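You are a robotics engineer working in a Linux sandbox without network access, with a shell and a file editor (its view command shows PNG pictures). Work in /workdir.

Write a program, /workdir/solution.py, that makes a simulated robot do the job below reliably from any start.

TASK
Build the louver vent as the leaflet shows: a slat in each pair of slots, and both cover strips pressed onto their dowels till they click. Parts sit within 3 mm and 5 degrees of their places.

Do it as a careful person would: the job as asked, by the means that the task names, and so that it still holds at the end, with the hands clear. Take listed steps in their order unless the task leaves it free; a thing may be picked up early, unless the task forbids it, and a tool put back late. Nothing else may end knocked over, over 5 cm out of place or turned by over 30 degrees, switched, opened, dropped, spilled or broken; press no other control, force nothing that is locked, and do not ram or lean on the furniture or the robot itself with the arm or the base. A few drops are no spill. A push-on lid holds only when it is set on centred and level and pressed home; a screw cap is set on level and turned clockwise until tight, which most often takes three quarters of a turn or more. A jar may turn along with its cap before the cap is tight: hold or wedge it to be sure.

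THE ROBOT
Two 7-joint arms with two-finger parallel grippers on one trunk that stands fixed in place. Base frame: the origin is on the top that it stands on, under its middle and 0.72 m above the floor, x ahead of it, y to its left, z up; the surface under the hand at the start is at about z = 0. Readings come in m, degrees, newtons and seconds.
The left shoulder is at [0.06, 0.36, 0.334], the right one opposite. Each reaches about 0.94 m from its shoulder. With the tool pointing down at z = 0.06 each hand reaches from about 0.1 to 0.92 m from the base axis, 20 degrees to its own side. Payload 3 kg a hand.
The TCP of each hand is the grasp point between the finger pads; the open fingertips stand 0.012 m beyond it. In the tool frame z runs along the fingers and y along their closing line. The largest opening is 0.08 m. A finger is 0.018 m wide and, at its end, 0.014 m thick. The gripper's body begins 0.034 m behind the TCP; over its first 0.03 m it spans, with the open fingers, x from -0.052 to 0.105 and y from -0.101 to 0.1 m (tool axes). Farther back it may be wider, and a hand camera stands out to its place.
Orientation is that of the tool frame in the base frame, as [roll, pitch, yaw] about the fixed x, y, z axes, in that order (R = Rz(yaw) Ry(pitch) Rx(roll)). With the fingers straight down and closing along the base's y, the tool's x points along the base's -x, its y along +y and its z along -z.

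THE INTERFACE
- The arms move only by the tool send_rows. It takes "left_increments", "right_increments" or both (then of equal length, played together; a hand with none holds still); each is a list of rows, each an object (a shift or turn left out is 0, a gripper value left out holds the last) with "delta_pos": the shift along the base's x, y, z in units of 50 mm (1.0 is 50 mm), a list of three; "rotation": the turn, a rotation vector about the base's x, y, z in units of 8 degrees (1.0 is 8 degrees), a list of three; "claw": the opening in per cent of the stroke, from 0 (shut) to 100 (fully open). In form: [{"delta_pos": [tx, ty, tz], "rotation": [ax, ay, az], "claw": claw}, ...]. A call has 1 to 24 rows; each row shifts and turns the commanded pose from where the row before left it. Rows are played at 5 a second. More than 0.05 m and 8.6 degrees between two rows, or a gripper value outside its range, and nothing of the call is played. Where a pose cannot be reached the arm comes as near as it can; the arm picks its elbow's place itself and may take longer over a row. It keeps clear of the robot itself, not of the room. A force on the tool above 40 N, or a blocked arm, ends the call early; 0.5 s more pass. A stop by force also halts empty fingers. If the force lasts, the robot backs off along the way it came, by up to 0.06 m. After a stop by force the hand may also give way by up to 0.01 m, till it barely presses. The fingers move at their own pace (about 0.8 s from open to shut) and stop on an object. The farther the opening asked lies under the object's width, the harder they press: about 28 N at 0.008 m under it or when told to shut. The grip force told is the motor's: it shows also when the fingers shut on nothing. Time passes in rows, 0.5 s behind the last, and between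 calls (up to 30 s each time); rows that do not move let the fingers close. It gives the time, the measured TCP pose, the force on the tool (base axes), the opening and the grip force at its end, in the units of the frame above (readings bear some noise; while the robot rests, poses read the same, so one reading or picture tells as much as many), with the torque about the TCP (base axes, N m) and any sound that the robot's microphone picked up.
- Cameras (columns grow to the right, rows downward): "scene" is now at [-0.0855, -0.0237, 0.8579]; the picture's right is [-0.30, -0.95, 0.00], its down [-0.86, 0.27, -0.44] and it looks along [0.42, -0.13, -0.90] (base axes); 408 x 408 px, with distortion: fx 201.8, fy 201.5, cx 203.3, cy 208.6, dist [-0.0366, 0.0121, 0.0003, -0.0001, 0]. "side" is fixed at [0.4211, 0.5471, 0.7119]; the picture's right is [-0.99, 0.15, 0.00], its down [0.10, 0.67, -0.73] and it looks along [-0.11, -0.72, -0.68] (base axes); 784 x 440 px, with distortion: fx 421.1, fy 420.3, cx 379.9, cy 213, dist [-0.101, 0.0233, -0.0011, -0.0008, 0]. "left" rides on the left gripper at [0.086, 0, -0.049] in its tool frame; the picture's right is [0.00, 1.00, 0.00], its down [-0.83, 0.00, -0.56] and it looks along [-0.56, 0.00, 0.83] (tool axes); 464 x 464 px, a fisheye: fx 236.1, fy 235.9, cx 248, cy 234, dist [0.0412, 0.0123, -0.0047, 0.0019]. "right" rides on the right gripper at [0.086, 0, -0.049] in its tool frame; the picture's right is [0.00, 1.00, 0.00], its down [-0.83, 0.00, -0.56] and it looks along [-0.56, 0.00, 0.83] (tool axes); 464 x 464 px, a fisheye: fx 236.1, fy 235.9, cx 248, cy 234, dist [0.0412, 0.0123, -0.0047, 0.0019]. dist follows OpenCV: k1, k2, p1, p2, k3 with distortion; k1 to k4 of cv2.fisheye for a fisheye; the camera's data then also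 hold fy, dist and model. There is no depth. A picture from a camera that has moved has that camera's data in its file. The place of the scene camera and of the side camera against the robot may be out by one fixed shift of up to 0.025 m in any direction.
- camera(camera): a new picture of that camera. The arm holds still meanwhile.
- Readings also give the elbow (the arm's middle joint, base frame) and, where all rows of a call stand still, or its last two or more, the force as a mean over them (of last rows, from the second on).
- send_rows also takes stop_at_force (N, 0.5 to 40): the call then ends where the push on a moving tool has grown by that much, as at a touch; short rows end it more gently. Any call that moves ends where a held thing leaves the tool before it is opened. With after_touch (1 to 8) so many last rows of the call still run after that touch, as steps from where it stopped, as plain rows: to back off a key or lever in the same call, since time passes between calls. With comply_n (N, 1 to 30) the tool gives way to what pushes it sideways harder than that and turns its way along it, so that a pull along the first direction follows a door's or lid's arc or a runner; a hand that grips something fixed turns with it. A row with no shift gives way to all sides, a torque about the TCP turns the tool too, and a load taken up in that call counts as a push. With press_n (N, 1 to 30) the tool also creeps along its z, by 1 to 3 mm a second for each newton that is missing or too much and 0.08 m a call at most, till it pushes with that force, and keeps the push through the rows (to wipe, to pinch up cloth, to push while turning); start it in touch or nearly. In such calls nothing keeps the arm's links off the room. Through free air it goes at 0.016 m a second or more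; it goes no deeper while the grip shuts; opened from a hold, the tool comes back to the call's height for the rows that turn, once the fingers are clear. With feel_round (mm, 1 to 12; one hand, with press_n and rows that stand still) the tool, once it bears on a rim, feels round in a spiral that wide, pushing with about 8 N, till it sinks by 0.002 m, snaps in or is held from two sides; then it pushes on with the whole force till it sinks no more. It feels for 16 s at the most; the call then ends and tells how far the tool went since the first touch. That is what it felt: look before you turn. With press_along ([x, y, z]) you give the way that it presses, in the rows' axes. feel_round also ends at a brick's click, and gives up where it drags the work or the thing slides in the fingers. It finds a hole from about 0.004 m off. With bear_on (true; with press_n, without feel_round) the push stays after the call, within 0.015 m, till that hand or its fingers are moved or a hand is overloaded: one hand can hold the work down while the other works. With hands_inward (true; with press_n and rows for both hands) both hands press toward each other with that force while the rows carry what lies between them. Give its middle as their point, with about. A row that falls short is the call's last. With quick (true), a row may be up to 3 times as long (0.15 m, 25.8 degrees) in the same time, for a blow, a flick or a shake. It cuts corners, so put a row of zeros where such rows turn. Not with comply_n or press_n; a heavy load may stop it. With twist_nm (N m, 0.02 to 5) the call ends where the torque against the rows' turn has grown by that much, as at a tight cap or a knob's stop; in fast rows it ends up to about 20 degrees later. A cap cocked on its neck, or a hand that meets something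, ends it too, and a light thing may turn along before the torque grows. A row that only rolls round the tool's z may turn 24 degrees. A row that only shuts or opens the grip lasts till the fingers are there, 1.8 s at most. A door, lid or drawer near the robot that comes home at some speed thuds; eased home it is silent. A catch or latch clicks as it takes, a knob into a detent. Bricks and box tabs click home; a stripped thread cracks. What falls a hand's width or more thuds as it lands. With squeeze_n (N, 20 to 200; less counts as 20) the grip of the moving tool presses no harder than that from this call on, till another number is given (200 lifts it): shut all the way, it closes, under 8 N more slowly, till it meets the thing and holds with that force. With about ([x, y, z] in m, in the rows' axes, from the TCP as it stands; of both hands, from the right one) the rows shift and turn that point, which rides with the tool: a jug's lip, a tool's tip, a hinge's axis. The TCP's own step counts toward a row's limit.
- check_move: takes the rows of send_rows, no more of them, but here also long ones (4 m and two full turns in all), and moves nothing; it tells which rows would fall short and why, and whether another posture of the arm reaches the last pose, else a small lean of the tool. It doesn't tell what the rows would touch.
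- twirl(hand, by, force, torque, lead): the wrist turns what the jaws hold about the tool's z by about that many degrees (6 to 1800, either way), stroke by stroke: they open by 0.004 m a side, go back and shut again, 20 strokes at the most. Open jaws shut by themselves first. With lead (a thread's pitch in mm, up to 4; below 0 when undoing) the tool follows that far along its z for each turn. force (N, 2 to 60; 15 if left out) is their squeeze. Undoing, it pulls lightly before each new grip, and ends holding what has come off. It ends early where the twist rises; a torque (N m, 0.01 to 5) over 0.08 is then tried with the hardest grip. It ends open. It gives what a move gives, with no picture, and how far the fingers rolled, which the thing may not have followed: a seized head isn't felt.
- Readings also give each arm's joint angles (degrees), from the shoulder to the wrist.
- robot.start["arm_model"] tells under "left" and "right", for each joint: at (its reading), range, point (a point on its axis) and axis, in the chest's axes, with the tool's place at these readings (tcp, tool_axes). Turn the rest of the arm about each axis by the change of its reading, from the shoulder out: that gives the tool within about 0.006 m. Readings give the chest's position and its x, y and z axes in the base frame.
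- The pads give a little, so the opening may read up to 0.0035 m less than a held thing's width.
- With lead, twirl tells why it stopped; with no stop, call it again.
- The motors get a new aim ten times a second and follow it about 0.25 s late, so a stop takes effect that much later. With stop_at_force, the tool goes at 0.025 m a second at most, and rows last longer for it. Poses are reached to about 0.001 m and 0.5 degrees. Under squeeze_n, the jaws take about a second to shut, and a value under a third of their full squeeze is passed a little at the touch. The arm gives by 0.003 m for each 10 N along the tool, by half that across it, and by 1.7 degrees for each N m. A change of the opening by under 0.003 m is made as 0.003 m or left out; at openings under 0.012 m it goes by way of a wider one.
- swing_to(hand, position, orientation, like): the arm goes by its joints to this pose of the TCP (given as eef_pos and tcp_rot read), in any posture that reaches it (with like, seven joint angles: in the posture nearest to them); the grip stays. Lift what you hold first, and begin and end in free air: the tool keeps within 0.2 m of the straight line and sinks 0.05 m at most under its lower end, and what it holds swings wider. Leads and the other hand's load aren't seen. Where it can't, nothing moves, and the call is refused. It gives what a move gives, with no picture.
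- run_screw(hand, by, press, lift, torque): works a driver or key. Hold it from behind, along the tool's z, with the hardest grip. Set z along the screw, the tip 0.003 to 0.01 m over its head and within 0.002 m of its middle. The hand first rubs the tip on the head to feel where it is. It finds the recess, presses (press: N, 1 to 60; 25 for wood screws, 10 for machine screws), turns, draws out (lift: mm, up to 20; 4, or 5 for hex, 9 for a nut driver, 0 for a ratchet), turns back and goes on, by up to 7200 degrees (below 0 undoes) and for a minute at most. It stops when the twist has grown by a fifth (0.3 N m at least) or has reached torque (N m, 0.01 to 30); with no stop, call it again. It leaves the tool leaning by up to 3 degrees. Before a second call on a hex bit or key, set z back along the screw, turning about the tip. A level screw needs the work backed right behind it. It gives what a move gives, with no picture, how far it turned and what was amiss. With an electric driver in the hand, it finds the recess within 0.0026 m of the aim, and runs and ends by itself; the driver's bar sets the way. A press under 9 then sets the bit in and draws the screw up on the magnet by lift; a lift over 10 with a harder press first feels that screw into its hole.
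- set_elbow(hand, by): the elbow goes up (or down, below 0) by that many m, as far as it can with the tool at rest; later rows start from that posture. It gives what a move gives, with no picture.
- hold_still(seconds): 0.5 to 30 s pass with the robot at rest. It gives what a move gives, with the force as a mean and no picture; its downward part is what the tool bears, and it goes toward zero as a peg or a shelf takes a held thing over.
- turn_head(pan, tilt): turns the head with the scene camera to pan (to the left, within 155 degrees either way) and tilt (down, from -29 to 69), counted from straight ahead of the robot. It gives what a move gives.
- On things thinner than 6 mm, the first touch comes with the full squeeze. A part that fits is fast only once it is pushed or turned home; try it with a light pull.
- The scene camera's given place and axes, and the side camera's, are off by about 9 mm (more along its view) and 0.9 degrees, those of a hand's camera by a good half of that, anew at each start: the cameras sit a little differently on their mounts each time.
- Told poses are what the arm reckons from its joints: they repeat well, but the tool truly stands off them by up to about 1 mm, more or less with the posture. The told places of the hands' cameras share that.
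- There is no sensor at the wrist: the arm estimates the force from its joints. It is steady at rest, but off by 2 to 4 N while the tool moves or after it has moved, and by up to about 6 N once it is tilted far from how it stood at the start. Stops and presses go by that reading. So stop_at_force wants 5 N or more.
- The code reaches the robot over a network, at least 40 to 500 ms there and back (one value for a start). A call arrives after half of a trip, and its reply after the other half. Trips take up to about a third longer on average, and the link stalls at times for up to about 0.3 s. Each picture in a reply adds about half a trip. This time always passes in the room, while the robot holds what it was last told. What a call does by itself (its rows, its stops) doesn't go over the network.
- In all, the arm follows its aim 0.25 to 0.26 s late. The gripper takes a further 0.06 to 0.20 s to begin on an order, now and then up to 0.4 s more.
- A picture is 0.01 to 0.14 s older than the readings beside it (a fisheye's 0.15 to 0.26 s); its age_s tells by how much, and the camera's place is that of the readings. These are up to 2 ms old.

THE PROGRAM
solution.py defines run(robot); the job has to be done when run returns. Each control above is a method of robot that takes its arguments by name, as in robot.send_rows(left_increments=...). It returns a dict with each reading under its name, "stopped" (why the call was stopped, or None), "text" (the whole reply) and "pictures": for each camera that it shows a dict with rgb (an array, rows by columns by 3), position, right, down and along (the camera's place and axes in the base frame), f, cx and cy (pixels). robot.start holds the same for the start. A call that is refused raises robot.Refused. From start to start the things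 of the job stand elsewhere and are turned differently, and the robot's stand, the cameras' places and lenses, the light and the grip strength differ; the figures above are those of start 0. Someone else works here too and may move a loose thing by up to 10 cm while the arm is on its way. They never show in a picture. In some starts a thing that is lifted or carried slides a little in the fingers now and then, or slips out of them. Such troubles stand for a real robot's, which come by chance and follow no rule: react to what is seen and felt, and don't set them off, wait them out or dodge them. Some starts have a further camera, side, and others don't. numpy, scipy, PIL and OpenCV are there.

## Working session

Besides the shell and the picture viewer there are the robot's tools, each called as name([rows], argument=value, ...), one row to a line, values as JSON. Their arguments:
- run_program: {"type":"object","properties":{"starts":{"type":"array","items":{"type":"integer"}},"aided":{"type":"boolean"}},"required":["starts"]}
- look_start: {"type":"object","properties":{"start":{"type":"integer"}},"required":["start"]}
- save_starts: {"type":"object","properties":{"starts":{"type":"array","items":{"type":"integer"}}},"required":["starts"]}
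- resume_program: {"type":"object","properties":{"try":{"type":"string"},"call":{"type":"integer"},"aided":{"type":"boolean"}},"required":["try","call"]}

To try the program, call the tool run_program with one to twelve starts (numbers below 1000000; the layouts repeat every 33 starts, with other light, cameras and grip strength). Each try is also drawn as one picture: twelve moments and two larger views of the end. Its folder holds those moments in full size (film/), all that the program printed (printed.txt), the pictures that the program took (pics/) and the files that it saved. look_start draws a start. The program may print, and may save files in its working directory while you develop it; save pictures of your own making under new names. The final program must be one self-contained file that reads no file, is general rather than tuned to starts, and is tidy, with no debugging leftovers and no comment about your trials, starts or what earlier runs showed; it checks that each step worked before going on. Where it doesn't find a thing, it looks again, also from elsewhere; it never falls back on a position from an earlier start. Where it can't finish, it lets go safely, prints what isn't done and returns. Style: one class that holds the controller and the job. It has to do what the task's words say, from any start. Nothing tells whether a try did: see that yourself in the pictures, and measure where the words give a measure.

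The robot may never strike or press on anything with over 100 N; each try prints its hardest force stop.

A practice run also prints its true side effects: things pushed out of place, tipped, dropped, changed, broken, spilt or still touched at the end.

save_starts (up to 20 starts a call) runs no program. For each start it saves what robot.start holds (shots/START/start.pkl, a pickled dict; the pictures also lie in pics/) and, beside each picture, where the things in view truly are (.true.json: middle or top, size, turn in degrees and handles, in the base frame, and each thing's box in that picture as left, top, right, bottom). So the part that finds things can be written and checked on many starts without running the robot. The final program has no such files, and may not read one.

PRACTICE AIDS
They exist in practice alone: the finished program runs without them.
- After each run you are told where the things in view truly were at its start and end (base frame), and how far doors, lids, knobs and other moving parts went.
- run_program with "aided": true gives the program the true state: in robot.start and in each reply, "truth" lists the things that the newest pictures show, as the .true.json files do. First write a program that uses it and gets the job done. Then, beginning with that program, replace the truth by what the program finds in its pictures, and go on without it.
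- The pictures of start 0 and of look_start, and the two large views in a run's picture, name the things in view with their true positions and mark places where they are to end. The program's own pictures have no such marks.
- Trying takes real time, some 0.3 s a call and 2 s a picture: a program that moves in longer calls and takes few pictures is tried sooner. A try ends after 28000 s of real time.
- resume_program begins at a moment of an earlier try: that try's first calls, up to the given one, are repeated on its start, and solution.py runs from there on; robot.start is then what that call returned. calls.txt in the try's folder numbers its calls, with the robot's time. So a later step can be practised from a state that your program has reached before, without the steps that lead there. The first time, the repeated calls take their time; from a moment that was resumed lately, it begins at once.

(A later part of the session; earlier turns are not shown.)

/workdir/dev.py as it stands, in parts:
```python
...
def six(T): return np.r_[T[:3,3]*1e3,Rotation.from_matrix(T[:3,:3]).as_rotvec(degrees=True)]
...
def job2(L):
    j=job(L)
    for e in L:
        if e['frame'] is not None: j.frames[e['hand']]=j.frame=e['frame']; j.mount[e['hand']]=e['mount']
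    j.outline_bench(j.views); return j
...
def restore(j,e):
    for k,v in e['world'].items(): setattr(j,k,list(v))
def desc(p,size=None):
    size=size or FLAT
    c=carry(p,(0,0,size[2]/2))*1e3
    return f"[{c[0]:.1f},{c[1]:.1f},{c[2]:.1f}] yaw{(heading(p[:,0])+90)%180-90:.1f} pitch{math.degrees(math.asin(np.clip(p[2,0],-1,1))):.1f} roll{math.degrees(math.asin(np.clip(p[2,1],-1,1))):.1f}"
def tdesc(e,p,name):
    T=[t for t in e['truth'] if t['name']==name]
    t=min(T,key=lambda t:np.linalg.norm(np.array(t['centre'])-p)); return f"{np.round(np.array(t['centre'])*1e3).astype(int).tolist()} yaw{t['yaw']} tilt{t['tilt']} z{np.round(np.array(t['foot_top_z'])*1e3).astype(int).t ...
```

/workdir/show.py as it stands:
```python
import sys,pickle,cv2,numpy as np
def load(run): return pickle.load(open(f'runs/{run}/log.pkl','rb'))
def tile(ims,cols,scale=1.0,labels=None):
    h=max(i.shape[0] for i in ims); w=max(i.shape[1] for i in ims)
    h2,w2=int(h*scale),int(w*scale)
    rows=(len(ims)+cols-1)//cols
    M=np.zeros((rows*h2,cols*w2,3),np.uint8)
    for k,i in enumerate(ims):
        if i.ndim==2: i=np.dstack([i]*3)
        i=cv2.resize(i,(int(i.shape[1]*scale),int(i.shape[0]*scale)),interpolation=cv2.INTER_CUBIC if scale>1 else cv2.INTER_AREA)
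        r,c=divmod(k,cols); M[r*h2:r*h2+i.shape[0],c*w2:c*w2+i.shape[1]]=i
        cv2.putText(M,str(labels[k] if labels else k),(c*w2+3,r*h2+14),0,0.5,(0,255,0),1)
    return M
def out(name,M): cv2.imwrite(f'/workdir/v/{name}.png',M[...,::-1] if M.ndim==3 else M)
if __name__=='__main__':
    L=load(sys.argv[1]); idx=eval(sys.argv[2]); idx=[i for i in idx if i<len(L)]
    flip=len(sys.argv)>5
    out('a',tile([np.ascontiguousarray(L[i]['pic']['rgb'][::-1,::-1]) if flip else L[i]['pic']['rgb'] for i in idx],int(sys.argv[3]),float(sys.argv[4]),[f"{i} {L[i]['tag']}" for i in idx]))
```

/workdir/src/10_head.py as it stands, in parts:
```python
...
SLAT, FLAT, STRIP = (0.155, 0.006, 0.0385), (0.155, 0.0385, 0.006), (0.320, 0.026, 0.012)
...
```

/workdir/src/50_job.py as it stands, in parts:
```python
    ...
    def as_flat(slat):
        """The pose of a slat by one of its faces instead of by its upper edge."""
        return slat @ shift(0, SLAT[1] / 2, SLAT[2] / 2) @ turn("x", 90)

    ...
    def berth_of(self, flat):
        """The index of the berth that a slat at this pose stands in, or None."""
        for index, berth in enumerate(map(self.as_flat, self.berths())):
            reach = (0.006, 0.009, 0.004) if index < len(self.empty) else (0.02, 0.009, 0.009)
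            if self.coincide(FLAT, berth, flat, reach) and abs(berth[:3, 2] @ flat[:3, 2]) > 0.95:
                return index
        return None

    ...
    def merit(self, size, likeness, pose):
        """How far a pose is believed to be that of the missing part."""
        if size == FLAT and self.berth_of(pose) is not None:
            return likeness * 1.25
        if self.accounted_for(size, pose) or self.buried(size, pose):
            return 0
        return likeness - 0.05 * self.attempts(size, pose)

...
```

```bash
cd /workdir && sed -n 371,730p src/50_job.py
```

```text
        score = functools.partial(self.lying_score, size)
        for _, place in self.search(self.survey(), (0.35, 0, 0.02), 0.7, 0.005, range(0, 180, 5), score, 0.05, (0.1, 0.1)):
            centre = place[:3, 3]
            in_sight = self.in_sight(place) and cv2.pointPolygonTest(self.bench, tuple(centre[:2]), False) > 0
            if in_sight and all(np.linalg.norm((centre - other)[:2]) > 0.06 for other in self.searched):
                return place @ DOWN
        raise RuntimeError("a part is missing")

    def drag(self, size, pose):
        """Draws a part that the fingers cannot get round into the open, under the shut fingertips; gives its new pose."""
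        spot = shift(*pose[:3, 3]) @ turn("z", heading(pose[:, 0])) @ DOWN
        points = self.obstacles(spot, self.solids())
        points, robot = points[points[:, 2] > 0.003], np.array([(0, 0), *(arm.shoulder[:2] for arm in self.arm.values())])

        def crowding(way):
            local = [np.abs(carry(inv(shift(*share * way) @ spot), points)[:, :2]) for share in (0.3, 0.6, 1)]
            nearness = np.sum(np.linalg.norm(robot - (spot[:3, 3] + way)[:2], axis=1) ** -2)
            return nearness + sum((near < (size[0] / 2 + 0.003, size[1] / 2 + 0.02)).all(axis=1).sum() for near in local)

        way = min((carry(turn("z", angle), 0.045 * spot[:3, 1]) for angle in range(0, 360, 30)), key=crowding)
        plan = self.choose([spot], SPOT, lambda *_: [(0, shift(*way) @ spot @ turn("z", flip)) for flip in (0, 180)])
        if plan is None:
            return pose
        self.barred.append((plan.hand, plan.grasp))
        self.grip(plan.hand, 0)
        if self.travel(plan.hand, raised(plan.grasp, 0.02)):
            self.move(plan.hand, raised(plan.grasp, -0.01), step=0.003, stop_at_force=6)
            self.bear(plan.hand, self.rows(spot, [shift(*way) @ spot], 0.004, 1), 6)
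            self.lift_off(plan.hand)
        return shift(*way) @ pose

    def fetch_or_drag(self, size, part, plan, locate=None):
        """Picks a lying part up by a plan, or drags it if there is none or that has failed twice; tells whether it is held."""
        feasible = plan and self.attempts(size, part) % 3 < 2
        self.tried.append(part)
        if feasible and self.fetch(plan, locate):
            return True
        self.lost = part if feasible else self.drag(size, part)
        return False

    def by_faces(self, flat):
        """A plan to take a steep slat by its faces, which may right it somewhat, or None."""
        slat = self.as_upright(flat)
        tilt = math.degrees(math.atan2(slat[2, 1], -slat[2, 2]))
        for most in () if abs(tilt) > 52 else (5,) if self.dips(FLAT, flat) else (0, 15, 28, 45):
            righted = slat @ shift(z=0.008) @ turn("x", np.clip(tilt, -most, most)) @ shift(z=-0.008)
            if plan := self.choose([righted], SLAT, self.slat_places):
                return plan
        return None

    @staticmethod
    def can_offer(grip):
        """Whether a flat slat is held squarely and near the camera's end, which leaves room for the other hand."""
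        return grip[0, 3] < -0.04 and grip[1, 1] > 0.99 and grip[0, 0] > 0.99

    def flat_places(self, grip, _):
        """A flat slat can be laid on the frame for a better grip, which is spared if the other hand can take it."""
        return [(2.5 * (not self.can_offer(grip)), shelf) for shelf in self.shelves(FLAT, grip)]

    def hand_over(self, plan):
        """Passes a slat that is held by its edges to the other hand, which takes it by its faces; gives the new plan."""
        giver, taker, side = plan.hand, self.other(plan.hand), np.sign(self.arm[plan.hand].shoulder[1])
        x, y, _ = self.frame[:3, 3] - 0.03 * self.away()
        meeting = shift(x, np.clip(y, -0.07, 0.07), 0.17) @ turn("z", -15 * side) @ turn("x", -45 * side) @ DOWN
        if not self.can_offer(plan.grip) or not self.bring(plan, meeting) or not self.present(plan, lambda _: meeting):
            return None
        slat, grip = self.as_upright(self.tool(giver) @ plan.grip), GRIPS[SLAT][3][1]
        down, grasp = slat[:3, 2], slat @ inv(grip)
        self.grip(taker, OPENING[SLAT])
        if self.swing(taker, shift(*-0.11 * down) @ grasp):
            if self.move(taker, shift(*-0.03 * down) @ grasp) and self.move(taker, grasp, step=0.005, stop_at_force=8):
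                self.grip(taker, 0)
            if self.holds(taker, SLAT):
                self.grip(giver, 0.056)
                self.move(giver, self.aim[giver] @ shift(z=-0.03), self.aim[giver] @ shift(z=-0.11))
                _, place = min(self.slat_places(grip), key=lambda item: item[0] + self.strain(taker, item[1] @ inv(grip)))
                self.travel(taker, at_height(place @ inv(grip), 0.15))
                return SimpleNamespace(hand=taker, size=SLAT, grip=grip, place=place, groove=None)
            self.grip(taker, OPENING[SLAT])
            self.move(taker, shift(*-0.11 * down) @ grasp)
        self.travel(giver, at_height(plan.place @ inv(plan.grip), 0.15))
        return None

    def recover_slat(self):
        """Picks up the slat that got away, or brings it nearer to that; gives the plan for it, or None."""
        flat, self.lost = self.find_stray(FLAT, self.lost), None
        berth = None if flat is None else self.berth_of(flat)
        if berth is not None and berth < len(self.empty):
            self.empty.pop(berth)
        elif flat is None or berth is not None:
            self.slats = []
        else:
            plan = self.by_faces(flat) or self.choose([flat], FLAT, self.flat_places)
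            hemmed_in = plan is None and any(apart(flat, slat)[0] < 0.09 for slat in self.slats)
            if hemmed_in and all(apart(flat, other)[0] > 0.02 for other in self.put_off):
                self.put_off.append(flat)
            elif self.fetch_or_drag(FLAT, flat, plan):
                if passed := plan if plan.size == SLAT else self.hand_over(plan):
                    return passed
                self.lay_down(plan)
        return None

    # ---------------------------------------------------------------- the slats

    @staticmethod
    def home(frame, slot):
        return frame @ shift(HOME_X - slot * SLOT_PITCH, 0, HOME_Z) @ turn("y", 45) @ turn("z", 90) @ DOWN @ shift(z=-SLAT[2] / 2)

    def slats_in(self):
        return [self.home(self.frame, slot) for slot in range(SLOTS) if slot not in self.empty]

    def mouth(self, frame, tilt, side):
        """A slat that leans by tilt, with its lower edge just inside the mouths of the next pair of slots."""
        edge = frame @ shift(FIRST_MOUTH - self.empty[0] * SLOT_PITCH - 0.0039, 0, FRAME_TOP - 0.0047)
        return edge @ turn("y", tilt) @ turn("z", 90 * side) @ DOWN @ shift(z=-SLAT[2])

    def lean(self, grip, side, taken=None):
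        """The most that a slat can lean at its slots before the hand's body nears the frame or a standing slat."""
        tops = [carry(slat, np.linspace((-0.08, 0, 0), (0.08, 0, 0), 9)) for slat in self.slats if slat is not taken]
        for tilt in range(32, 14, -1):
            tool = self.mouth(self.frame, tilt, side) @ inv(grip)
            x, y, z = carry(inv(tool), np.reshape(tops, (-1, 3))).T
            struck = ((np.abs(x - 0.025) < 0.085) & (np.abs(y) < 0.106) & (z < -0.028)).any()
            if carry(tool, BODY_POINTS)[:, 2].min() > FRAME_TOP + 0.003 and not struck:
                break
        return tilt

    def slat_places(self, grip, slat=None):
        tilts = {side: self.lean(grip, side, slat) for side in (-1, 1)}
        return [(max(30 - tilt, 0) / 8, self.mouth(self.frame, tilt, side)) for side, tilt in tilts.items()]

    def locate_slat(self, view, expected):
        """The standing slat at an expected place, measured, or None."""
        angles = heading(expected[:, 0]) + np.arange(-9, 10, 1.5)
        for _, place in self.search([view], expected[:3, 3], 0.02, 0.001, angles, self.slat_score, 0.6, (0.13, 0.025)):
            poses, doubt = [place @ turn("x", 180) @ shift(x) for x in (0, -0.007, 0.007)], (0.002, 0.001, 0.0002, 0.05, 0.05, 1)
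            fit = max((self.fit([view], self.outline(view, pose, SLAT), WOOD, pose, doubt) for pose in poses), key=lambda f: f.met)
            if fit.met > 0.35:
                return shift(*fit.pose[:2, 3], SLAT_TOP) @ turn("z", heading(fit.pose[:, 0])) @ turn("x", 180)
        return None

    def fetch_slat(self):
        """Takes a slat from a stand; gives the plan for it, or None. Failing, it lists them anew or looks round, by turns."""
        plan = self.search_again(lambda: self.slats, self.list_slats) and self.choose(self.slats, SLAT, self.slat_places)
        if not plan:
            self.lost = self.put_off.pop() if self.put_off else self.suspect_place(FLAT)
            return None
        self.slats = [slat for slat in self.slats if slat is not plan.part]
        if self.fetch(plan, self.locate_slat):
            plan.groove = plan.grasp @ plan.grip
            error = shift(*between(plan.part, plan.groove)[0])
            for poses in (self.slats, self.grooves):
                poses[:] = [error @ pose if apart(pose, plan.part)[0] < 0.18 else pose for pose in poses]
            return plan
        self.tried.append(self.as_flat(plan.part))
        if len(self.tried) % 2:
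            self.slats = []
        else:
            self.lost = self.tried[-1]
        return None

    def slat_stage(self, hand, side, grip):
        """Where a slat is looked at: above its slots, with its near end in front of the plain top of the rail."""
        eye = carry(inv(grip), self.mount[hand][:3, 3])
        behind = max(eye[0] + (SLAT[0] / 2 - eye[0]) * (SLAT[2] + 0.02 - eye[2]) / (z - eye[2]) for z in (0, SLAT[2]))
        mouth = self.mouth(self.frame, self.lean(grip, side), side)
        return shift(*-0.012 * self.frame[:3, 0]) @ mouth @ shift(np.clip(behind, 0.075, 0.096) - behind, 0, -0.027)

    def insert_slat(self, plan):
        """Sets the held slat's edge into the mouths and lets it slide home; tells whether it was let go there."""
        hand, side = plan.hand, np.sign(plan.place[:3, 0] @ -self.frame[:3, 1])
        stage = functools.partial(self.slat_stage, hand, side)
        goal = stage(plan.grip)
        origin, end = (carry(inv(self.frame), pose[:3, 3])[0] for pose in (self.aim[hand], goal))
        entry = shift(*(math.copysign(0.21, origin) - end) * self.frame[:3, 0]) @ goal
        path = [entry, goal] if abs(origin) > 0.21 and self.strain(hand, entry @ inv(plan.grip)) < math.inf else [goal]
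        planned, view = plan.grip, self.bring(plan, *path) and self.present(plan, stage)
        if not view or abs((inv(planned) @ plan.grip)[2, 3]) > 0.005 or (frame := self.measure_frame(view)) is None:
            return False
        mouth = self.mouth(frame, self.lean(plan.grip, side), side)
        self.settle(hand, mouth @ shift(z=-0.012) @ inv(plan.grip))
        inward, above, free = mouth[:3, 2], self.aim[hand], self.force(hand)
        lowered = self.holds(hand, SLAT) and self.move(hand, shift(*0.014 * inward) @ above, step=0.004)
        entered = lowered and np.linalg.norm(self.force(hand) - free) < 11
        if entered:
            self.grip(hand, 0.012)
            self.send(hand, [{}])
        self.move(hand, shift(*-0.01 * inward) @ above, step=0.01)
        return entered

    def slat_height(self, view, slot):
        """How far up its slots a slat stands, or None if they hold none."""
        if (frame := self.measure_frame(view)) is None:
            return None
        home, lifts = self.home(frame, slot), np.arange(-0.001, 0.009, 0.00025)
        face = self.project(view, carry(home, np.linspace((-0.055, 0.003, 0.016), (0.055, 0.003, 0.016), 20)))[None]
        if np.mean(self.sample(view.red, face) > 0.5) > 0.2:
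            return None
        poses = np.array([home @ shift(z=-lift) for lift in lifts])
        edges = np.array(self.edge((-0.06, -0.003, CHAMFER), (0.06, -0.003, CHAMFER), 30, (0, 1, 0)))
        halves = self.contrast(view, poses, edges, 1.2).reshape(len(lifts), 2, -1).mean(axis=2)
        return lifts[halves.argmax(axis=0)].max() if halves.max(axis=0).min() > 0.25 else None

    def slat_is_home(self, hand):
        """Looks down on the newest slat, and pushes it along its slots if it has stopped short."""
        slot, tilted = self.empty[0], self.aim[hand]
        over = shift(*-0.04 * self.frame[:3, 0]) @ at_height(tilted, SWING)
        for _ in range(3):
            self.move(hand, raised(self.aim[hand], 0.02), over)
            height = self.slat_height(self.look(hand), slot)
            if height is None or height < 0.0015:
                break
            top = self.home(self.frames.get(hand, self.frame), slot)
            push = rigid([tilted[:3, 0] * (1, 1, 0), tilted[:3, 1] * (1, 1, 0), (0, 0, -1)], (*top[:2, 3], FRAME_TOP + FINGERTIP))
            self.grip(hand, 0)
            if self.strain(hand, push) < math.inf and self.move(hand, raised(push, 0.04), shift(*-0.014 * top[:3, 2]) @ push):
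                self.move(hand, push, step=0.003, stop_at_force=10)
        if height is None:
            self.lost = self.as_flat(self.home(self.frame, slot))
        return height is not None

    def build_slats(self):
        for _ in range(SLOTS + 30):
            self.know_frame()
            plan = self.fetch_slat() if self.lost is None else self.recover_slat()
            if plan and not self.insert_slat(plan):
                self.lay_down(plan)
            elif plan and self.slat_is_home(plan.hand):
                self.empty.pop(0)
            if not self.empty:
                return
        raise RuntimeError("a slat would not go in")

    # ---------------------------------------------------------------- the cover strips

    @staticmethod
    def seat(frame, rail, flip):
        return frame @ shift(0, rail * DOWEL_Y, FRAME_TOP + STRIP[2]) @ turn("z", flip) @ DOWN

    def locate_strip(self, view, expected):
        """The strip on the bench at an expected place, measured, or None."""
        angles = heading(expected[:, 0]) + np.arange(-6, 7)
        for _, place in self.search([view], expected[:3, 3], 0.025, 0.002, angles, self.strip_score, 0.3, (0.3, 0.024)):
            fit = self.fit([view], self.strip_edges(), LIGHT, place @ turn("x", 180), (0.004, 0.002, 0.0005, 0.1, 0.1, 1))
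            if fit.met > 0.45:
                return shift(*fit.pose[:2, 3], STRIP[2]) @ turn("z", heading(fit.pose[:, 0])) @ turn("x", 180)
        return None

    def strip_places(self, rail, *_):
        return [(0, self.seat(self.frame, rail, flip)) for flip in (0, 180)]

    def fetch_strip(self, rail):
        """Takes a strip from the bench; gives the plan for it, or None. Failing, it lists them anew or looks round, by turns."""
        if not self.search_again(lambda: self.strips, self.list_strips):
            self.lost = self.suspect_place(STRIP)
            return None
        plan = self.choose(self.strips, STRIP, functools.partial(self.strip_places, rail))
        strip = plan.part if plan else self.strips[0]
        self.strips = [other for other in self.strips if other is not strip]
        if self.fetch_or_drag(STRIP, strip, plan, self.locate_strip):
            return plan
        if len(self.tried) % 2:
            self.strips, self.lost = [], None
        return None

    def recover_strip(self, rail):
        """Picks up the strip that got away, or brings it nearer to that; gives the plan for it, or None."""
        strip, self.lost = self.find_stray(STRIP, self.lost), None
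        if strip is None:
            self.strips = []
            return None
        plan = self.choose([strip], STRIP, functools.partial(self.strip_places, rail))
        return plan if self.fetch_or_drag(STRIP, strip, plan) else None

    def set_strip(self, plan, rail):
        """Lowers the held strip over both dowels, feeling for them if need be, and lets it go; gives its seat, or None."""
        hand, flip = plan.hand, 180 * (plan.place[:3, 0] @ self.frame[:3, 0] > 0)
        stage, self.heard = shift(*-0.052 * rail * self.frame[:3, 1]) @ raised(plan.place, 0.022), ""
        for _ in range(3):
            view = self.bring(plan, stage) and self.present(plan, lambda _: stage)
            if not view or (frame := self.measure_frame(view)) is None:
                break
            seat = self.seat(frame, rail, flip)
            tool = seat @ inv(plan.grip)
            self.move(hand, raised(tool, 0.022), step=0.015)
            self.settle(hand, raised(tool, 0.015), 0.0003)
            if self.holds(hand, STRIP):
                self.move(hand, raised(self.aim[hand], -0.0155), step=0.003, stop_at_force=10)
            for _ in range(2):
                if self.holds(hand, STRIP) and self.tool(hand)[2, 3] > tool[2, 3] + 0.003:
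                    self.bear(hand, [{}] * 5, 8, feel_round=3)
            if not self.holds(hand, STRIP):
                break
            if self.tool(hand)[2, 3] < tool[2, 3] + 0.003:
                self.grip(hand, OPENING[STRIP])
                self.lift_off(hand)
                return seat
            self.lift_off(hand)
        return None

    def press_strip(self, hand, seat):
        """Presses a strip down with shut fingertips until it clicks; one that rides on top of a dowel is not forced."""
        self.grip(hand, 0)
        for along in (0, 0.1, -0.1, 0):
            touch = seat @ shift(along, 0, -FINGERTIP)
            self.move(hand, raised(touch, 0.016), step=0.02)
            self.move(hand, raised(touch, -0.008), step=0.003, stop_at_force=8)
            self.bear(hand, [{}] * 9, 16, comply_n=4)
            seated = self.tool(hand)[2, 3] < touch[2, 3] + 0.004
            for force in (24, 30, 5) if seated else ():
                self.bear(hand, [{}] * 9, force, comply_n=4)
            self.lift_off(hand)
            if seated and ("snap" in self.heard or "click" in self.heard):
                return True
            if not seated:
                break
        self.lost = seat
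        return False

    def build_strips(self):
        far = round(self.away() @ self.frame[:3, 1])
        for rail in (far, -far):
            for _ in range(12):
                self.know_frame()
                plan = self.fetch_strip(rail) if self.lost is None else self.recover_strip(rail)
                seat = plan and self.set_strip(plan, rail)
                if plan and seat is None:
                    self.lay_down(plan)
                elif plan and self.press_strip(plan.hand, seat):
                    self.covers.append(seat)
                    break
            else:
                raise RuntimeError("a cover strip would not go on")

    # ---------------------------------------------------------------- the job

    def run(self):
        try:
            views = self.survey()
            self.know_frame(views)
            self.outline_bench(views)
            self.list_slats(views)
            self.list_strips(views)
            self.build_slats()
            self.build_strips()
        except RuntimeError as reason:
            print(f"Not finished, {reason}: {len(self.empty)} slats and {2 - len(self.covers)} cover strips are not in place.")
        for hand in HANDS:
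            self.park(hand)


def run(robot):
    LouverJob(robot).run()
```

```bash
cd /workdir && cat src/90_dev.py && cat ev.py && cat dev.py | head -120 && ls runs | tail -30
```

```text
# ======================= DEV ONLY =======================
def run(robot):
    import pickle, traceback, sys, random
    log, events, trail, flags = [], [], [], []
    rnd = random.Random(str(robot.start['left_eef_pos']) + str(robot.start['chest position']) + str(CFG.get('seed')))
    class Dev(LouverJob):
        fuse = None; drops = 0; offset = 0
        def look(self, hand):
            self.send(hand, [{}])
            r = self.robot.camera(camera=hand)
            tag = sys._getframe(1).f_code.co_name
            tag = sys._getframe(2).f_code.co_name if tag == '<listcomp>' else tag
            log.append(dict(tag=tag, hand=hand, pic=r['pictures'][hand], tool=self.tool(hand), truth=r.get('truth'), opening=self.opening(hand),
                            state={k: v for k, v in self.state.items() if k not in ('pictures', 'truth', 'arm_model')}, mount=self.mount[hand].copy(),
                            frame=self.frames.get(hand), fits=[],
                            world={k: list(getattr(self, k)) for k in ('empty', 'slats', 'strips', 'grooves', 'covers')}, lost=self.lost))
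            events.append(f"{self.state['clock']:.1f} look#{len(log)-1} {tag} {hand}")
            return self.develop(hand, r['pictures'][hand], self.tool(hand), self.opening(hand))
        def fit(self, views, edges, channel, pose, doubt, mount_doubt=(0, 0)):
            f = super().fit(views, edges, channel, pose, doubt, mount_doubt)
            log[-1]['fits'].append((edges.astype(np.float32), pose, f.pose, f.met))
            d = inv(pose) @ f.pose
            if len(log[-1]['fits']) < 4: events.append(f"      fit n={len(edges)} met={f.met:.2f} {np.round(d[:3,3]*1e3,1)} {np.round(Rotation.from_matrix(d[:3,:3]).as_rotvec(degrees=True),1)}")
            return f
        def note(self, r):
            super().note(r)
            fr = sys._getframe(1); names = []
            while fr and len(names) < 4:
                if fr.f_code.co_name not in ('send', 'note', 'wrapped') and fr.f_code.co_name not in names: names.append(fr.f_code.co_name)
                fr = fr.f_back
            extra = [l[:200] for l in r['text'].split('\n') if l.startswith(('heard', 'stopped')) or 'felt' in l or 'first touch' in l or 'short' in l or 'out of reach' in l]
            h = self.last
            events.append(f"{r['clock']:.1f} {'<'.join(names[:3])} {h[0]} {np.round(np.array(r[h+'_eef_pos'])*1e3,1).tolist()} {r[h+'_tcp_rot']} F={r[h+'_contact_force']} o={r[h+'_opening']} q={np.round(r[h+'_joint angles']).astype(int).tolist()} {extra or ''}")
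            if 'left the tool' in str(r['stopped']): flag('SLIP')
            if 'passed its limit' in str(r['stopped']): flag('HIT ' + '<'.join(names[:3]))
            if r.get('truth'): trail.append((r['clock'], r['truth']))
        def send(self, hand, rows, **o):
            self.last = hand
            if self.state['clock'] > CFG.get('limit', 1500): CFG['limit'] = 1e9; raise RuntimeError('time')
            if self.fuse is not None and any('delta_pos' in r for r in rows):
                if len(rows) > self.fuse:
                    rows = [dict(r) for r in rows[:self.fuse + 3]]; rows[self.fuse]['claw'] = (self.opening(hand) + 0.02) / 0.0008
                    self.fuse = None; self.drops += 1
                    super().send(hand, rows, **o); events.append('!! forced drop')
                    super().send(hand, [{}, {}, {'claw': 0}]); self.state['stopped'] = 'forced'
                    return
                self.fuse -= len(rows)
            super().send(hand, rows, **o)
        def swing(self, hand, pose):
            self.last = hand; refusal.clear(); ok = super().swing(hand, pose)
            if not ok: flag(f"swing failed {hand} {np.round(pose[:3,3],3)}"); events.append(f'!! {refusal}')
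            return ok
        def insert_slat(self, plan):
            fresh = plan.groove is not None
            if fresh and rnd.random() < CFG.get('slat', 0): self.fuse = rnd.randrange(0, CFG.get('span', 22))
            self.offset = rnd.choice((-0.004, 0.004)) if rnd.random() < CFG.get('miss', 0) else 0
            try: return super().insert_slat(plan)
            finally: self.fuse = None
        def measure_frame(self, view):
            f = super().measure_frame(view); off, self.offset = self.offset, 0
            if f is None: flag('frame lost'); return None
            if np.ndim(off) == 0: off = shift(y=off)
            if np.abs(off - np.eye(4)).max() > 0: events.append(f'!! forced miss {off[:2, 3] * 1e3} {heading(off[:, 0]):.2f}')
            return f @ off
        def set_strip(self, plan, rail):
            if rnd.random() < CFG.get('strip', 0): self.fuse = rnd.randrange(0, 20)
            if CFG.get('smiss'): a = rnd.uniform(0, 6.28); self.offset = shift(0.002 * math.cos(a), 0.002 * math.sin(a)) @ turn('z', rnd.uniform(-.5, .5))
            try: return super().set_strip(plan, rail)
            finally: self.fuse = None
        def climb(self, views, size, pose):
            r = super().climb(views, size, pose); log[-1].setdefault('climbs', []).append((pose, *r)); return r
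        def find_stray(self, size, centre):
            p = super().find_stray(size, centre); log[-1]['stray'] = (size, centre, p)
            flag(f"stray#{len(log)-1}" + (' none' if p is None else ''), p is None); return p
        def drag(self, size, pose): flag('drag'); return super().drag(size, pose)
    def flag(text, show=True):
        events.append('!! ' + text)
        if show: flags.append(f"{job.state['clock']:.0f}s {text}")
    def watch(name, bad):
        f = getattr(Dev, name)
        def wrapped(self, *a, **k):
            r = f(self, *a, **k)
            if bad(r): flag(name + ' x')
            return r
        setattr(Dev, name, wrapped)
    for name in ('take', 'insert_slat', 'slat_is_home', 'press_strip', 'travel', 'sweep'): watch(name, lambda r: not r)
    for name in ('locate_slat', 'locate_strip', 'hand_over'): watch(name, lambda r: r is None)
    class Spy:
        def __getattr__(self, name):
            f = getattr(robot, name)
            if name not in ('swing_to', 'send_rows'): return f
            def call(**k):
                try: return f(**k)
                except robot.Refused as e:
                    refusal.append(str(e)[:300])
                    if name == 'send_rows': flag('REFUSED ' + str(e)[:100])
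                    raise
            return call
    refusal = []
    if 'parent' in CFG:
        import base64
        snap = pickle.loads(base64.b64decode(SNAP)); start = robot.start
        Dev.read_arm = lambda self, h: SimpleNamespace(**snap['arm'][h]); Dev.read_mount = lambda self, h: snap['mount'][h]
        job = Dev(Spy()); job.__dict__.update({k: v for k, v in snap.items() if k not in ('arm', 'state')})
        CFG['limit'] += start['clock']; job.last = 'left'
        for name in ('survey', 'outline_bench', 'list_slats', 'list_strips'):
            setattr(job, name, lambda *a, name=name: delattr(job, name))
        if not job.empty: job.build_slats = lambda: None
    else: job = Dev(Spy())
    if CFG.get('skip'):
        job.empty = []; job.build_slats = lambda: None
    try: job.run()
    except Exception: traceback.print_exc(file=sys.stdout)
    if log: log[0]['start'] = robot.start; log[0]['trail'] = trail; log[0]['parent'] = CFG.get('parent')
    pickle.dump(log, open('log.pkl', 'wb')); open('events.txt', 'w').write('\n'.join(events) + '\n')
    print('empty', job.empty, 'covers', len(job.covers), 'forced', job.drops, '; '.join(flags[:8]))
import sys,re
run=sys.argv[1]; pat=sys.argv[2] if len(sys.argv)>2 else r'!!|stopped'; b=int(sys.argv[3]) if len(sys.argv)>3 else 2; a=int(sys.argv[4]) if len(sys.argv)>4 else 0
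L=open(f'/workdir/runs/{run}/events.txt').read().split('\n')
if pat[0]=='@':
    t0,t1=map(float,pat[1:].split('-')); keep=set(); t=0
    for i,l in enumerate(L):
        m=re.match(r'(\d+\.\d)',l)
        if m: t=float(m.group(1))
        if t0<=t<=t1: keep.add(i)
else: keep={k for i,l in enumerate(L) if re.search(pat,l) for k in range(i-b,i+a+1)}
last=-1
for i in sorted(keep):
    if 0<=i<len(L):
        l=L[i]
        if re.match(r'[\d.]+ look<',l): continue
        l=l.replace('; the commanded pose is now the measured one','').replace('swing<swing','swing').replace(', ',',').replace('.0,',',').replace('.0]',']')
        l=re.sub(r'\s+',' ',l)
        print(('\n' if i>last+2 and last>=0 else '')+l[:230]); last=i
import importlib.util,sys,glob,time,os
from show import *
np.set_printoptions(suppress=True,linewidth=200,precision=2)
src=''.join(open(f'/workdir/src/{n}.py').read() for n in ('10_head','30_arm','40_vision','50_job'))
exec(compile(src,'sol','exec'))
def job(L):
    while L[0].get('parent'): L=load(L[0]['parent'])
    j=LouverJob(SimpleNamespace(start=L[0]['start']))
    j.mount={h:j.read_mount(h) for h in HANDS}; j.arm={h:j.read_arm(h) for h in HANDS}
    j.views=[j.develop(e['hand'],e['pic'],e['tool'],e['opening']) for e in L[:2]]
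    return j
def V(j,e): return j.develop(e['hand'],e['pic'],e['tool'],e['opening'])
RUNS=['010_start0']+[f'012_start{s}' for s in (28,7,16,1,3,4,5)]
def truth(e,name): return [t for t in e['truth'] if t['name']==name]
def g8(x,lo=0,hi=1): return np.clip((x-lo)/(hi-lo)*255,0,255).astype(np.uint8)
light=lambda v:v.light
brown=lambda v:v.brown
def six(T): return np.r_[T[:3,3]*1e3,Rotation.from_matrix(T[:3,:3]).as_rotvec(degrees=True)]
def calib(j,L,verbose=False,n=4):
    f=j.search(j.views,(0.35,0,0.025),0.5,0.005,range(0,180,4),j.frame_score,0.1,(0.3,0.2))[0][1]
    E=j.frame_edges(); j.frames={}
    t=[t for t in L[0]['start']['truth'] if t['name']=='louver frame'][0]; j.true=shift(*t['centre'][:2])@turn('z',t['yaw'])
    for h in HANDS:
        vs=[V(j,e) for e in L if e['tag']=='cal' and e['hand']==h][:n]
        c=at_height(j.search(vs[:1],f[:3,3],0.04,0.002,heading(f[:,0])+np.arange(-5,6),j.frame_score,0.1,(0.3,0.2))[0][1],0)
        r=[j.fit(vs[:1],E,light,c@turn('z',a)@shift(z=z),(.004,.004,.005,.7,.7,1.0)) for a in (0,180) for z in (-.009,0,.009)]
        b=max(r,key=lambda x:x.met)
        flat=shift(*b.pose[:2,3])@turn('z',heading(b.pose[:,0]))
        m0=j.mount[h]; j.mount[h]=inv(vs[0].tool)@shift(z=-b.pose[2,3])@j.camera(vs[0])
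        r2=j.fit(vs,E,light,flat,(.003,.003,.0001,.03,.03,.3),(.003,.5))
        j.mount[h]=j.mount[h]@r2.mount; m=inv(m0)@j.mount[h]
        r3=j.fit(vs,E,light,r2.pose,(.001,.001,.0001,.02,.02,.1),(.001,.2))
        j.mount[h]=j.mount[h]@r3.mount; j.frames[h]=r3.pose
        if verbose: print(' ',h[0],np.round([x.met for x in r+[r2,r3]],2),six(inv(j.true)@r3.pose),six(m@r3.mount),np.abs(six(r3.mount)).max().round(2))
def draw(j,v,items,scale=2,box=None):
    im=cv2.resize((v.rgb*(0.6+0.4*v.clear[...,None])).astype(np.uint8),None,fx=scale,fy=scale,interpolation=cv2.INTER_CUBIC)
    for (E,p),c in zip(items,[(0,255,0),(0,255,255),(255,0,255)]):
        for u,w in (j.project(v,carry(p,E[:,0]))+0.5)*scale-0.5:
            if 0<=u<im.shape[1] and 0<=w<im.shape[0]: cv2.circle(im,(int(round(u)),int(round(w))),1,c,-1)
    return im if box is None else np.ascontiguousarray(im[box[1]*scale:box[3]*scale,box[0]*scale:box[2]*scale])
def job2(L):
    j=job(L)
    for e in L:
        if e['frame'] is not None: j.frames[e['hand']]=j.frame=e['frame']; j.mount[e['hand']]=e['mount']
    j.outline_bench(j.views); return j
def near(p,T):
    if not T: return 999
    return min(np.linalg.norm(np.array(t['centre'][:2])-p[:2,3]) for t in T)*1e3
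def held_truth(e,name):
    T=[t for t in e['truth'] if t['name']==name]
    return min(T,key=lambda t:np.linalg.norm(np.array(t['centre'])-e['tool'][:3,3])) if T else None
def restore(j,e):
    for k,v in e['world'].items(): setattr(j,k,list(v))
def desc(p,size=None):
    size=size or FLAT
    c=carry(p,(0,0,size[2]/2))*1e3
    return f"[{c[0]:.1f},{c[1]:.1f},{c[2]:.1f}] yaw{(heading(p[:,0])+90)%180-90:.1f} pitch{math.degrees(math.asin(np.clip(p[2,0],-1,1))):.1f} roll{math.degrees(math.asin(np.clip(p[2,1],-1,1))):.1f}"
def tdesc(e,p,name):
    T=[t for t in e['truth'] if t['name']==name]
    t=min(T,key=lambda t:np.linalg.norm(np.array(t['centre'])-p)); return f"{np.round(np.array(t['centre'])*1e3).astype(int).tolist()} yaw{t['yaw']} tilt{t['tilt']} z{np.round(np.array(t['foot_top_z'])*1e3).astype(int).tolist()}"
033_start22
033_start24
033_start25
033_start26
033_start27
033_start29
034_start0
034_start1
034_start14
034_start15
034_start17
034_start22
034_start26
034_start29
034_start3
034_start31
034_start32
034_start4
035_start35
035_start38
035_start39
035_start40
035_start41
035_start42
035_start43
035_start46
035_start49
035_start56
035_start63
035_start94
```

```bash
cd /workdir && python3 ev.py 035_start46 '!!' 6 3 | cut -c1-200 | head -70; echo ------; python3 ev.py 035_start63 'swing failed' 3 4; echo -----; python3 ev.py 035_start40 'swing failed' 2 3
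```

```text
376.9 move<settle<insert_slat r [454.8,47.9,72.8] [151.1,-5.2,-176.9] F=[1.4,0.7,-1.8] o=0.0053 q=[24,29,21,127,55,19,-12] 
378.1 move<settle<insert_slat r [454.8,48.5,72.9] [150.6,-5.2,-177.3] F=[1.1,1.2,-1.5] o=0.0053 q=[24,29,22,127,56,19,-13] 
379.4 move<settle<insert_slat r [454.6,47.8,72.6] [150.9,-5.2,-177] F=[1.2,0.4,-1.7] o=0.0053 q=[24,29,21,127,55,19,-12] 
380.6 move<settle<insert_slat r [455.3,47.9,72] [150.9,-5.2,-177] F=[0.7,0.4,-1.7] o=0.0053 q=[24,29,21,127,55,19,-12] 
382.1 move<insert_slat<build_slats r [454.8,53.3,63.9] [151,-5,-177.1] F=[-7.2,-7,10.7] o=0.0053 q=[24,31,22,126,56,18,-12] 
383.4 move<insert_slat<build_slats r [456,42.4,80.6] [150.9,-5.2,-177] F=[1,2.1,-1.3] o=0.0053 q=[23,27,21,128,55,20,-12] 
!! insert_slat x
384.4 move<withdraw<bring r [444.1,42.4,105] [151,-5.2,-177] F=[1.5,1,-2.4] o=0.0053 q=[24,23,21,130,54,21,-9] 
387.9 move<sweep<<genexpr> r [400.3,-374.5,105.1] [179.9,-5.9,-159.7] F=[0,-0.5,-0.7] o=0.0053 q=[2,-3,-5,163,-6,25,-17] 
388.7 move<bring<lay_down r [400.4,-374.3,82] [179.9,-6,-159.7] F=[-0.7,-0.4,0.4] o=0.0053 q=[2,2,-5,163,-6,20,-17] 

412.2 look#41 look_round right
413.9 swing<travel<look_round r [448,-487.1,160.1] [-179.9,-20.1,-179.8] F=[0.9,-0.1,-1.9] o=0.08 q=[-9,3,-7,141,-6,56,-12] 
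415.0 move<travel<look_round r [453,-486.8,160] [-179.9,-20.1,-179.8] F=[0.5,-0.7,-1.9] o=0.08 q=[-9,4,-7,140,-6,56,-12] 
415.9 look#42 look_round right
!! stray#42
425.8 grip<fetch<fetch_or_drag r [453,-486.8,160] [-179.9,-20,-179.8] F=[0.5,-0.7,-2] o=0.0262 q=[-9,4,-7,140,-6,56,-12] 
426.8 move<withdraw<travel r [447.5,-486.9,160.1] [-179.9,-20,-179.8] F=[1,-0.6,-1.3] o=0.0262 q=[-9,3,-7,141,-6,56,-12] 
429.4 swing<travel<fetch r [427,-257.9,125.3] [147.5,0.7,-179.8] F=[2.2,-1,-0.4] o=0.0262 q=[2,-1,6,157,64,36,-48] 

436.6 move<settle<take r [427.1,-248,89.1] [147.5,0.5,179.7] F=[0.7,-0.6,0] o=0.0262 q=[3,7,8,154,72,33,-55] 
437.9 move<settle<take r [427.1,-247.5,90.2] [147.5,1.1,-179.8] F=[0.7,0.1,0] o=0.0262 q=[4,6,8,155,72,32,-56] 
439.5 move<take<fetch r [427.3,-235.5,72] [147.5,1,-179.8] F=[1.3,-1.3,0.8] o=0.0262 q=[11,10,3,153,77,32,-60] 
440.8 grip<take<fetch r [427.3,-235.6,72] [147.5,1,-179.8] F=[1.3,-1.3,0.8] o=0.0 q=[11,10,3,153,77,32,-60] 
442.0 grip<take<fetch r [427.3,-235.6,72] [147.5,1,-179.8] F=[1.3,-1.3,0.8] o=0.026 q=[11,10,3,153,77,32,-60] 
443.0 move<take<fetch r [427.1,-251.8,97.1] [147.6,1.1,-179.8] F=[0.2,-0.2,0.3] o=0.026 q=[9,5,1,155,70,34,-55] 
!! take x
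444.1 move<withdraw<look_round r [426.9,-251.7,125.4] [147.6,1.1,-179.8] F=[1.2,-0.3,-1.7] o=0.026 q=[9,-1,1,157,65,36,-48] 
445.5 grip<look_round<find_stray r [427.1,-251.7,125.3] [148,1,-179.8] F=[0.9,-0.4,-1.3] o=0.08 q=[9,-1,1,157,64,35,-48] 
447.8 swing<travel<look_round r [446.1,-224.6,220.3] [-179.9,-20,-179.7] F=[0.9,0.9,-0.6] o=0.08 q=[11,-4,6,138,6,65,13] 

459.9 look#45 look_round right
461.4 swing<travel<look_round r [446.3,-335.1,160] [179.9,-20.1,-179.6] F=[0.8,1.1,-1.1] o=0.08 q=[14,0,-11,144,2,56,2] 
462.6 move<travel<look_round r [487.9,-334.6,160.2] [180,-20,-179.6] F=[0.6,-0.8,-0.4] o=0.08 q=[14,6,-10,136,2,58,1] 
463.5 look#46 look_round right
!! stray#46
473.9 swing<park<survey l [340.2,360,500.1] [179.9,-20,-179.9] F=[-0.8,-2.6,-1.8] o=0.0123 q=[0,-35,0,125,0,110,0] 
475.3 move<withdraw<park r [446.7,-334.1,160.1] [180,-19.9,-179.6] F=[0.7,0.3,-1.2] o=0.08 q=[14,0,-10,144,1,55,2] 
477.6 swing<park<survey r [339.5,-359.3,500.2] [179.9,-19.8,180] F=[0.7,0.9,-3.4] o=0.08 q=[0,-36,0,125,0,110,0] 

533.7 insert_slat<build_slats<run r [455.3,50,68.4] [149.4,-5.4,-176.4] F=[2.2,0.2,-0.5] o=0.012 q=[24,30,21,126,58,20,-16] 
535.0 move<insert_slat<build_slats r [455.3,38.7,84.4] [149.4,-5.8,-176.4] F=[1.7,0.9,-3] o=0.012 q=[23,26,21,128,58,22,-15] 
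536.2 move<slat_is_home<build_slats r [454.1,79.1,125.1] [149.5,-6,-176.4] F=[1.1,-0.2,-1] o=0.012 q=[27,24,19,125,51,24,-4] 
537.0 look#53 slat_is_home right
 fit n=390 met=0.92 [-0. 1.5 -0.3] [ 0.1 0. -0.1]
!! slat_is_home x
538.3 move<withdraw<look_round r [444.3,78.6,125.1] [149.4,-5.8,-176.5] F=[1.7,0.2,-1.3] o=0.012 q=[27,23,20,127,53,23,-5] 
539.8 grip<look_round<find_stray r [444.2,78.9,125.1] [149.4,-5.9,-176.4] F=[1.7,0.2,-1.4] o=0.08 q=[27,23,20,127,53,24,-5] 
541.6 swing<travel<look_round r [444.5,83.8,220.5] [-179.8,-20,-179.8] F=[0,1.4,-1.8] o=0.08 q=[42,22,3,104,14,69,38] 

554.0 look#56 look_round right
555.4 swing<travel<look_round r [445.1,-25.9,159.8] [179.9,-19.9,-179.7] F=[0.6,0.5,-1.6] o=0.08 q=[36,16,1,123,14,58,28] 
556.9 move<travel<look_round r [504.9,-25.7,160] [-179.9,-20,-179.7] F=[0.9,1,-0.9] o=0.08 q=[34,23,0,111,12,63,26] 
557.7 look#57 look_round right
!! stray#57
569.2 grip<fetch<fetch_or_drag r [504.8,-25.6,160] [-179.9,-20,-179.7] F=[0.9,0.9,-0.8] o=0.047 q=[34,23,0,111,12,63,26] 
570.7 move<withdraw<travel r [445.1,-25.7,159.9] [-179.9,-19.9,-179.7] F=[0.7,0.1,0.3] o=0.047 q=[36,16,1,123,14,58,28] 
572.5 swing<travel<fetch r [443.9,100.7,125.4] [-152.3,3.9,176.4] F=[-0.7,-1.3,-0.8] o=0.047 q=[55,36,0,96,-18,71,69] 
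574.9 move<take<fetch r [494.8,100.3,90] [-152.4,4.2,176.4] F=[-1.7,-3.9,0.4] o=0.047 q=[53,44,-1,87,-19,70,66] 
577.1 move<take<fetch r [495,72.6,63.1] [-152.4,4.2,176.4] F=[-0.3,-2.1,-1] o=0.047 q=[52,44,-2,93,-20,65,66] 
578.4 move<settle<take r [494.3,72.4,63.1] [-152.4,4.2,176.4] F=[-0.5,-1.8,-0.7] o=0.047 q=[52,44,-2,94,-20,65,66] 
580.0 move<take<fetch r [494.1,57.2,48.5] [-152.4,4.2,176.4] F=[-0.3,-2.2,-0.9] o=0.047 q=[51,44,-2,96,-20,62,67] 
581.6 grip<take<fetch r [494.1,57.6,48.8] [-152.4,4.2,176.4] F=[-0.2,-2.3,-0.7] o=0.0362 q=[51,44,-2,96,-20,62,67] 
584.2 move<take<fetch r [495,22.2,83.6] [-152.5,4.3,176.4] F=[-0.4,-3.7,-0.9] o=0.0362 q=[50,36,-3,104,-21,61,65] 
!! hand_over x
585.5 move<withdraw<bring r [443.2,22.5,104.9] [-152.5,4.3,176.4] F=[-1,-3.4,0.6] o=0.0362 q=[52,29,-2,112,-21,61,69] 
589.2 move<sweep<<genexpr> r [357.6,19.7,105.6] [179.9,0.2,-89.8] F=[1,0.2,-0.4] o=0.0362 q=[26,15,24,141,-13,26,-29] 
590.0 move<bring<lay_down r [357.1,19.3,75.8] [179.8,0.3,-89.8] F=[0.5,-0.4,0.2] o=0.0362 q=[28,19,21,140,-17,23,-26] 

608.9 swing<travel<look_round r [326.7,-30.6,160.1] [-179.9,-19.9,-179.6] F=[0.6,-0.7,-0.3] o=0.08 q=[45,3,1,141,18,51,33] 
------
69.1 grip<fetch<fetch_slat r [340,-360.2,659.9] [179.9,-20,179.9] F=[-0.8,-0.6,-1.6] o=0.0259 q=[-1,-24,1,90,0,133,0] 
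70.7 move<withdraw<park l [444.2,303.6,219.3] [-179.9,-19.8,179.7] F=[-0.9,-1.3,-1] o=0.0799 q=[3,-7,4,142,3,65,5] 
73.3 swing<park<travel l [340.1,360.2,659.8] [-179.8,-19.9,179.7] F=[0.2,-1.1,-2.5] o=0.0799 q=[0,-24,0,90,0,133,0] 
!! swing failed right [ 0.443 -0.313 0.125]
!! ['it found no way there; nothing moved']
!! travel x
75.6 swing<park<survey l [340,359.7,500.3] [-179.8,-20.2,179.7] F=[-0.5,-2.3,0] o=0.0799 q=[0,-35,0,125,0,111,0] 
77.5 swing<park<survey r [340.2,-360.4,499.8] [179.9,-20.1,179.9] F=[-0.7,0.1,0.1] o=0.0259 q=[-1,-35,1,125,0,110,0] 
-----
532.6 move<withdraw<park l [445.6,71.9,125.1] [-179.8,0.1,89.9] F=[-0.5,1,-0.9] o=0.0 q=[46,10,-9,141,4,29,-56] 
536.2 swing<park<travel l [339.5,360.1,660.2] [-179.8,-19.8,179.9] F=[-1.2,0.2,-0.2] o=0.0 q=[0,-24,0,90,0,133,0] 
!! swing failed right [0.276 0.354 0.125]
!! ['it found no way there; nothing moved']
!! travel x
538.8 swing<park<survey l [339.7,359.4,499.5] [179.8,-20.2,-180] F=[0.2,0.1,0.9] o=0.0 q=[0,-35,0,125,0,110,0] 

547.1 grip<fetch<fetch_or_drag r [339.4,-360.1,499.9] [-179.9,-19.9,179.9] F=[-0.6,-0.8,0] o=0.0344 q=[0,-35,0,125,0,110,0] 
549.2 swing<park<travel l [340.2,359.3,659.9] [179.8,-19.9,-180] F=[-0.4,1.2,0.2] o=0.0 q=[0,-24,0,90,0,133,0] 
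!! swing failed right [0.276 0.334 0.125]
!! ['it found no way there; nothing moved']
!! travel x
551.6 grip<look_round<find_stray l [340.1,359.7,659.7] [179.9,-20.1,-180] F=[-0.6,0.9,0.7] o=0.08 q=[0,-24,0,90,0,133,0] 

573.0 grip<drag<fetch_or_drag r [340.1,-360.3,659.9] [-179.9,-19.9,179.9] F=[-0.9,-0.8,-0.9] o=0.0 q=[0,-24,0,90,0,133,0] 
576.2 swing<park<travel l [339.8,359.8,660.1] [180,-19.8,-179.7] F=[-0.7,1.1,-0.4] o=0.08 q=[2,-24,-1,90,0,133,1] 
!! swing failed right [0.274 0.405 0.125]
!! ['it found no way there; nothing moved']
!! travel x
577.9 grip<look_round<find_stray l [339.9,359.7,659.9] [180,-19.9,-179.8] F=[-0.8,1.1,0] o=0.08 q=[2,-24,-1,90,0,133,1] 

595.7 grip<fetch<fetch_or_drag r [340.1,-360.3,659.9] [-179.9,-19.9,179.9] F=[-0.9,-1.1,-1] o=0.034 q=[0,-24,0,90,0,133,0] 
598.9 swing<park<travel l [340.3,359.2,659.9] [-179.9,-19.7,179.8] F=[-1,0.1,-1.1] o=0.08 q=[2,-24,-1,90,0,133,1] 
!! swing failed right [0.274 0.319 0.125]
!! ['it found no way there; nothing moved']
!! travel x
600.5 grip<look_round<find_stray l [340.4,359.2,659.8] [-179.9,-19.9,179.8] F=[-0.9,0.1,-1] o=0.08 q=[2,-24,-1,90,0,133,1] 
```

```bash
cd /workdir && cat > q30.py <<'E'
from dev import *
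L=load('035_start46'); j=job2(L); e=L[42]; restore(j,e)
size,c,p=e['stray']; print('expected',desc(c),'found',desc(p), 'frame', six(j.frame))
print('empty',j.empty,'slats',[desc(j.as_flat(s)) for s in j.slats])
for seed,l,pose in sorted(e['climbs'],key=lambda x:-x[1])[:10]:
    print(round(l,3),round(j.merit(FLAT,l,pose),3),j.berth_of(pose),desc(pose),'|',tdesc(e,pose[:3,3],'slat') )
for k in range(38,43): print(k,L[k]['tag'],np.round(L[k]['tool'][:3,3],3))
print([t['name'] for t in e['truth']])
E
python3 q30.py
```

```text
expected [392.4,-377.2,47.3] yaw20.4 pitch-0.2 roll-0.1 found [427.7,-227.4,58.1] yaw-0.0 pitch-0.9 roll-57.6 frame [445.36 -30.18  -0.01   0.     0.   -89.9 ]
empty [8] slats []Traceback (most recent call last):
  File "/workdir/q30.py", line 6, in <module>
    print(round(l,3),round(j.merit(FLAT,l,pose),3),j.berth_of(pose),desc(pose),'|',tdesc(e,pose[:3,3],'slat') )
                                                                                   ~~~~~^^^^^^^^^^^^^^^^^^^^^
  File "/workdir/dev.py", line 60, in tdesc
    t=min(T,key=lambda t:np.linalg.norm(np.array(t['centre'])-p)); return f"{np.round(np.array(t['centre'])*1e3).astype(int).tolist()} yaw{t['yaw']} tilt{t['tilt']} z{np.round(np.array(t['foot_top_z'])*1e3).astype(int).tolist()}"
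ValueError: min() iterable argument is empty
```

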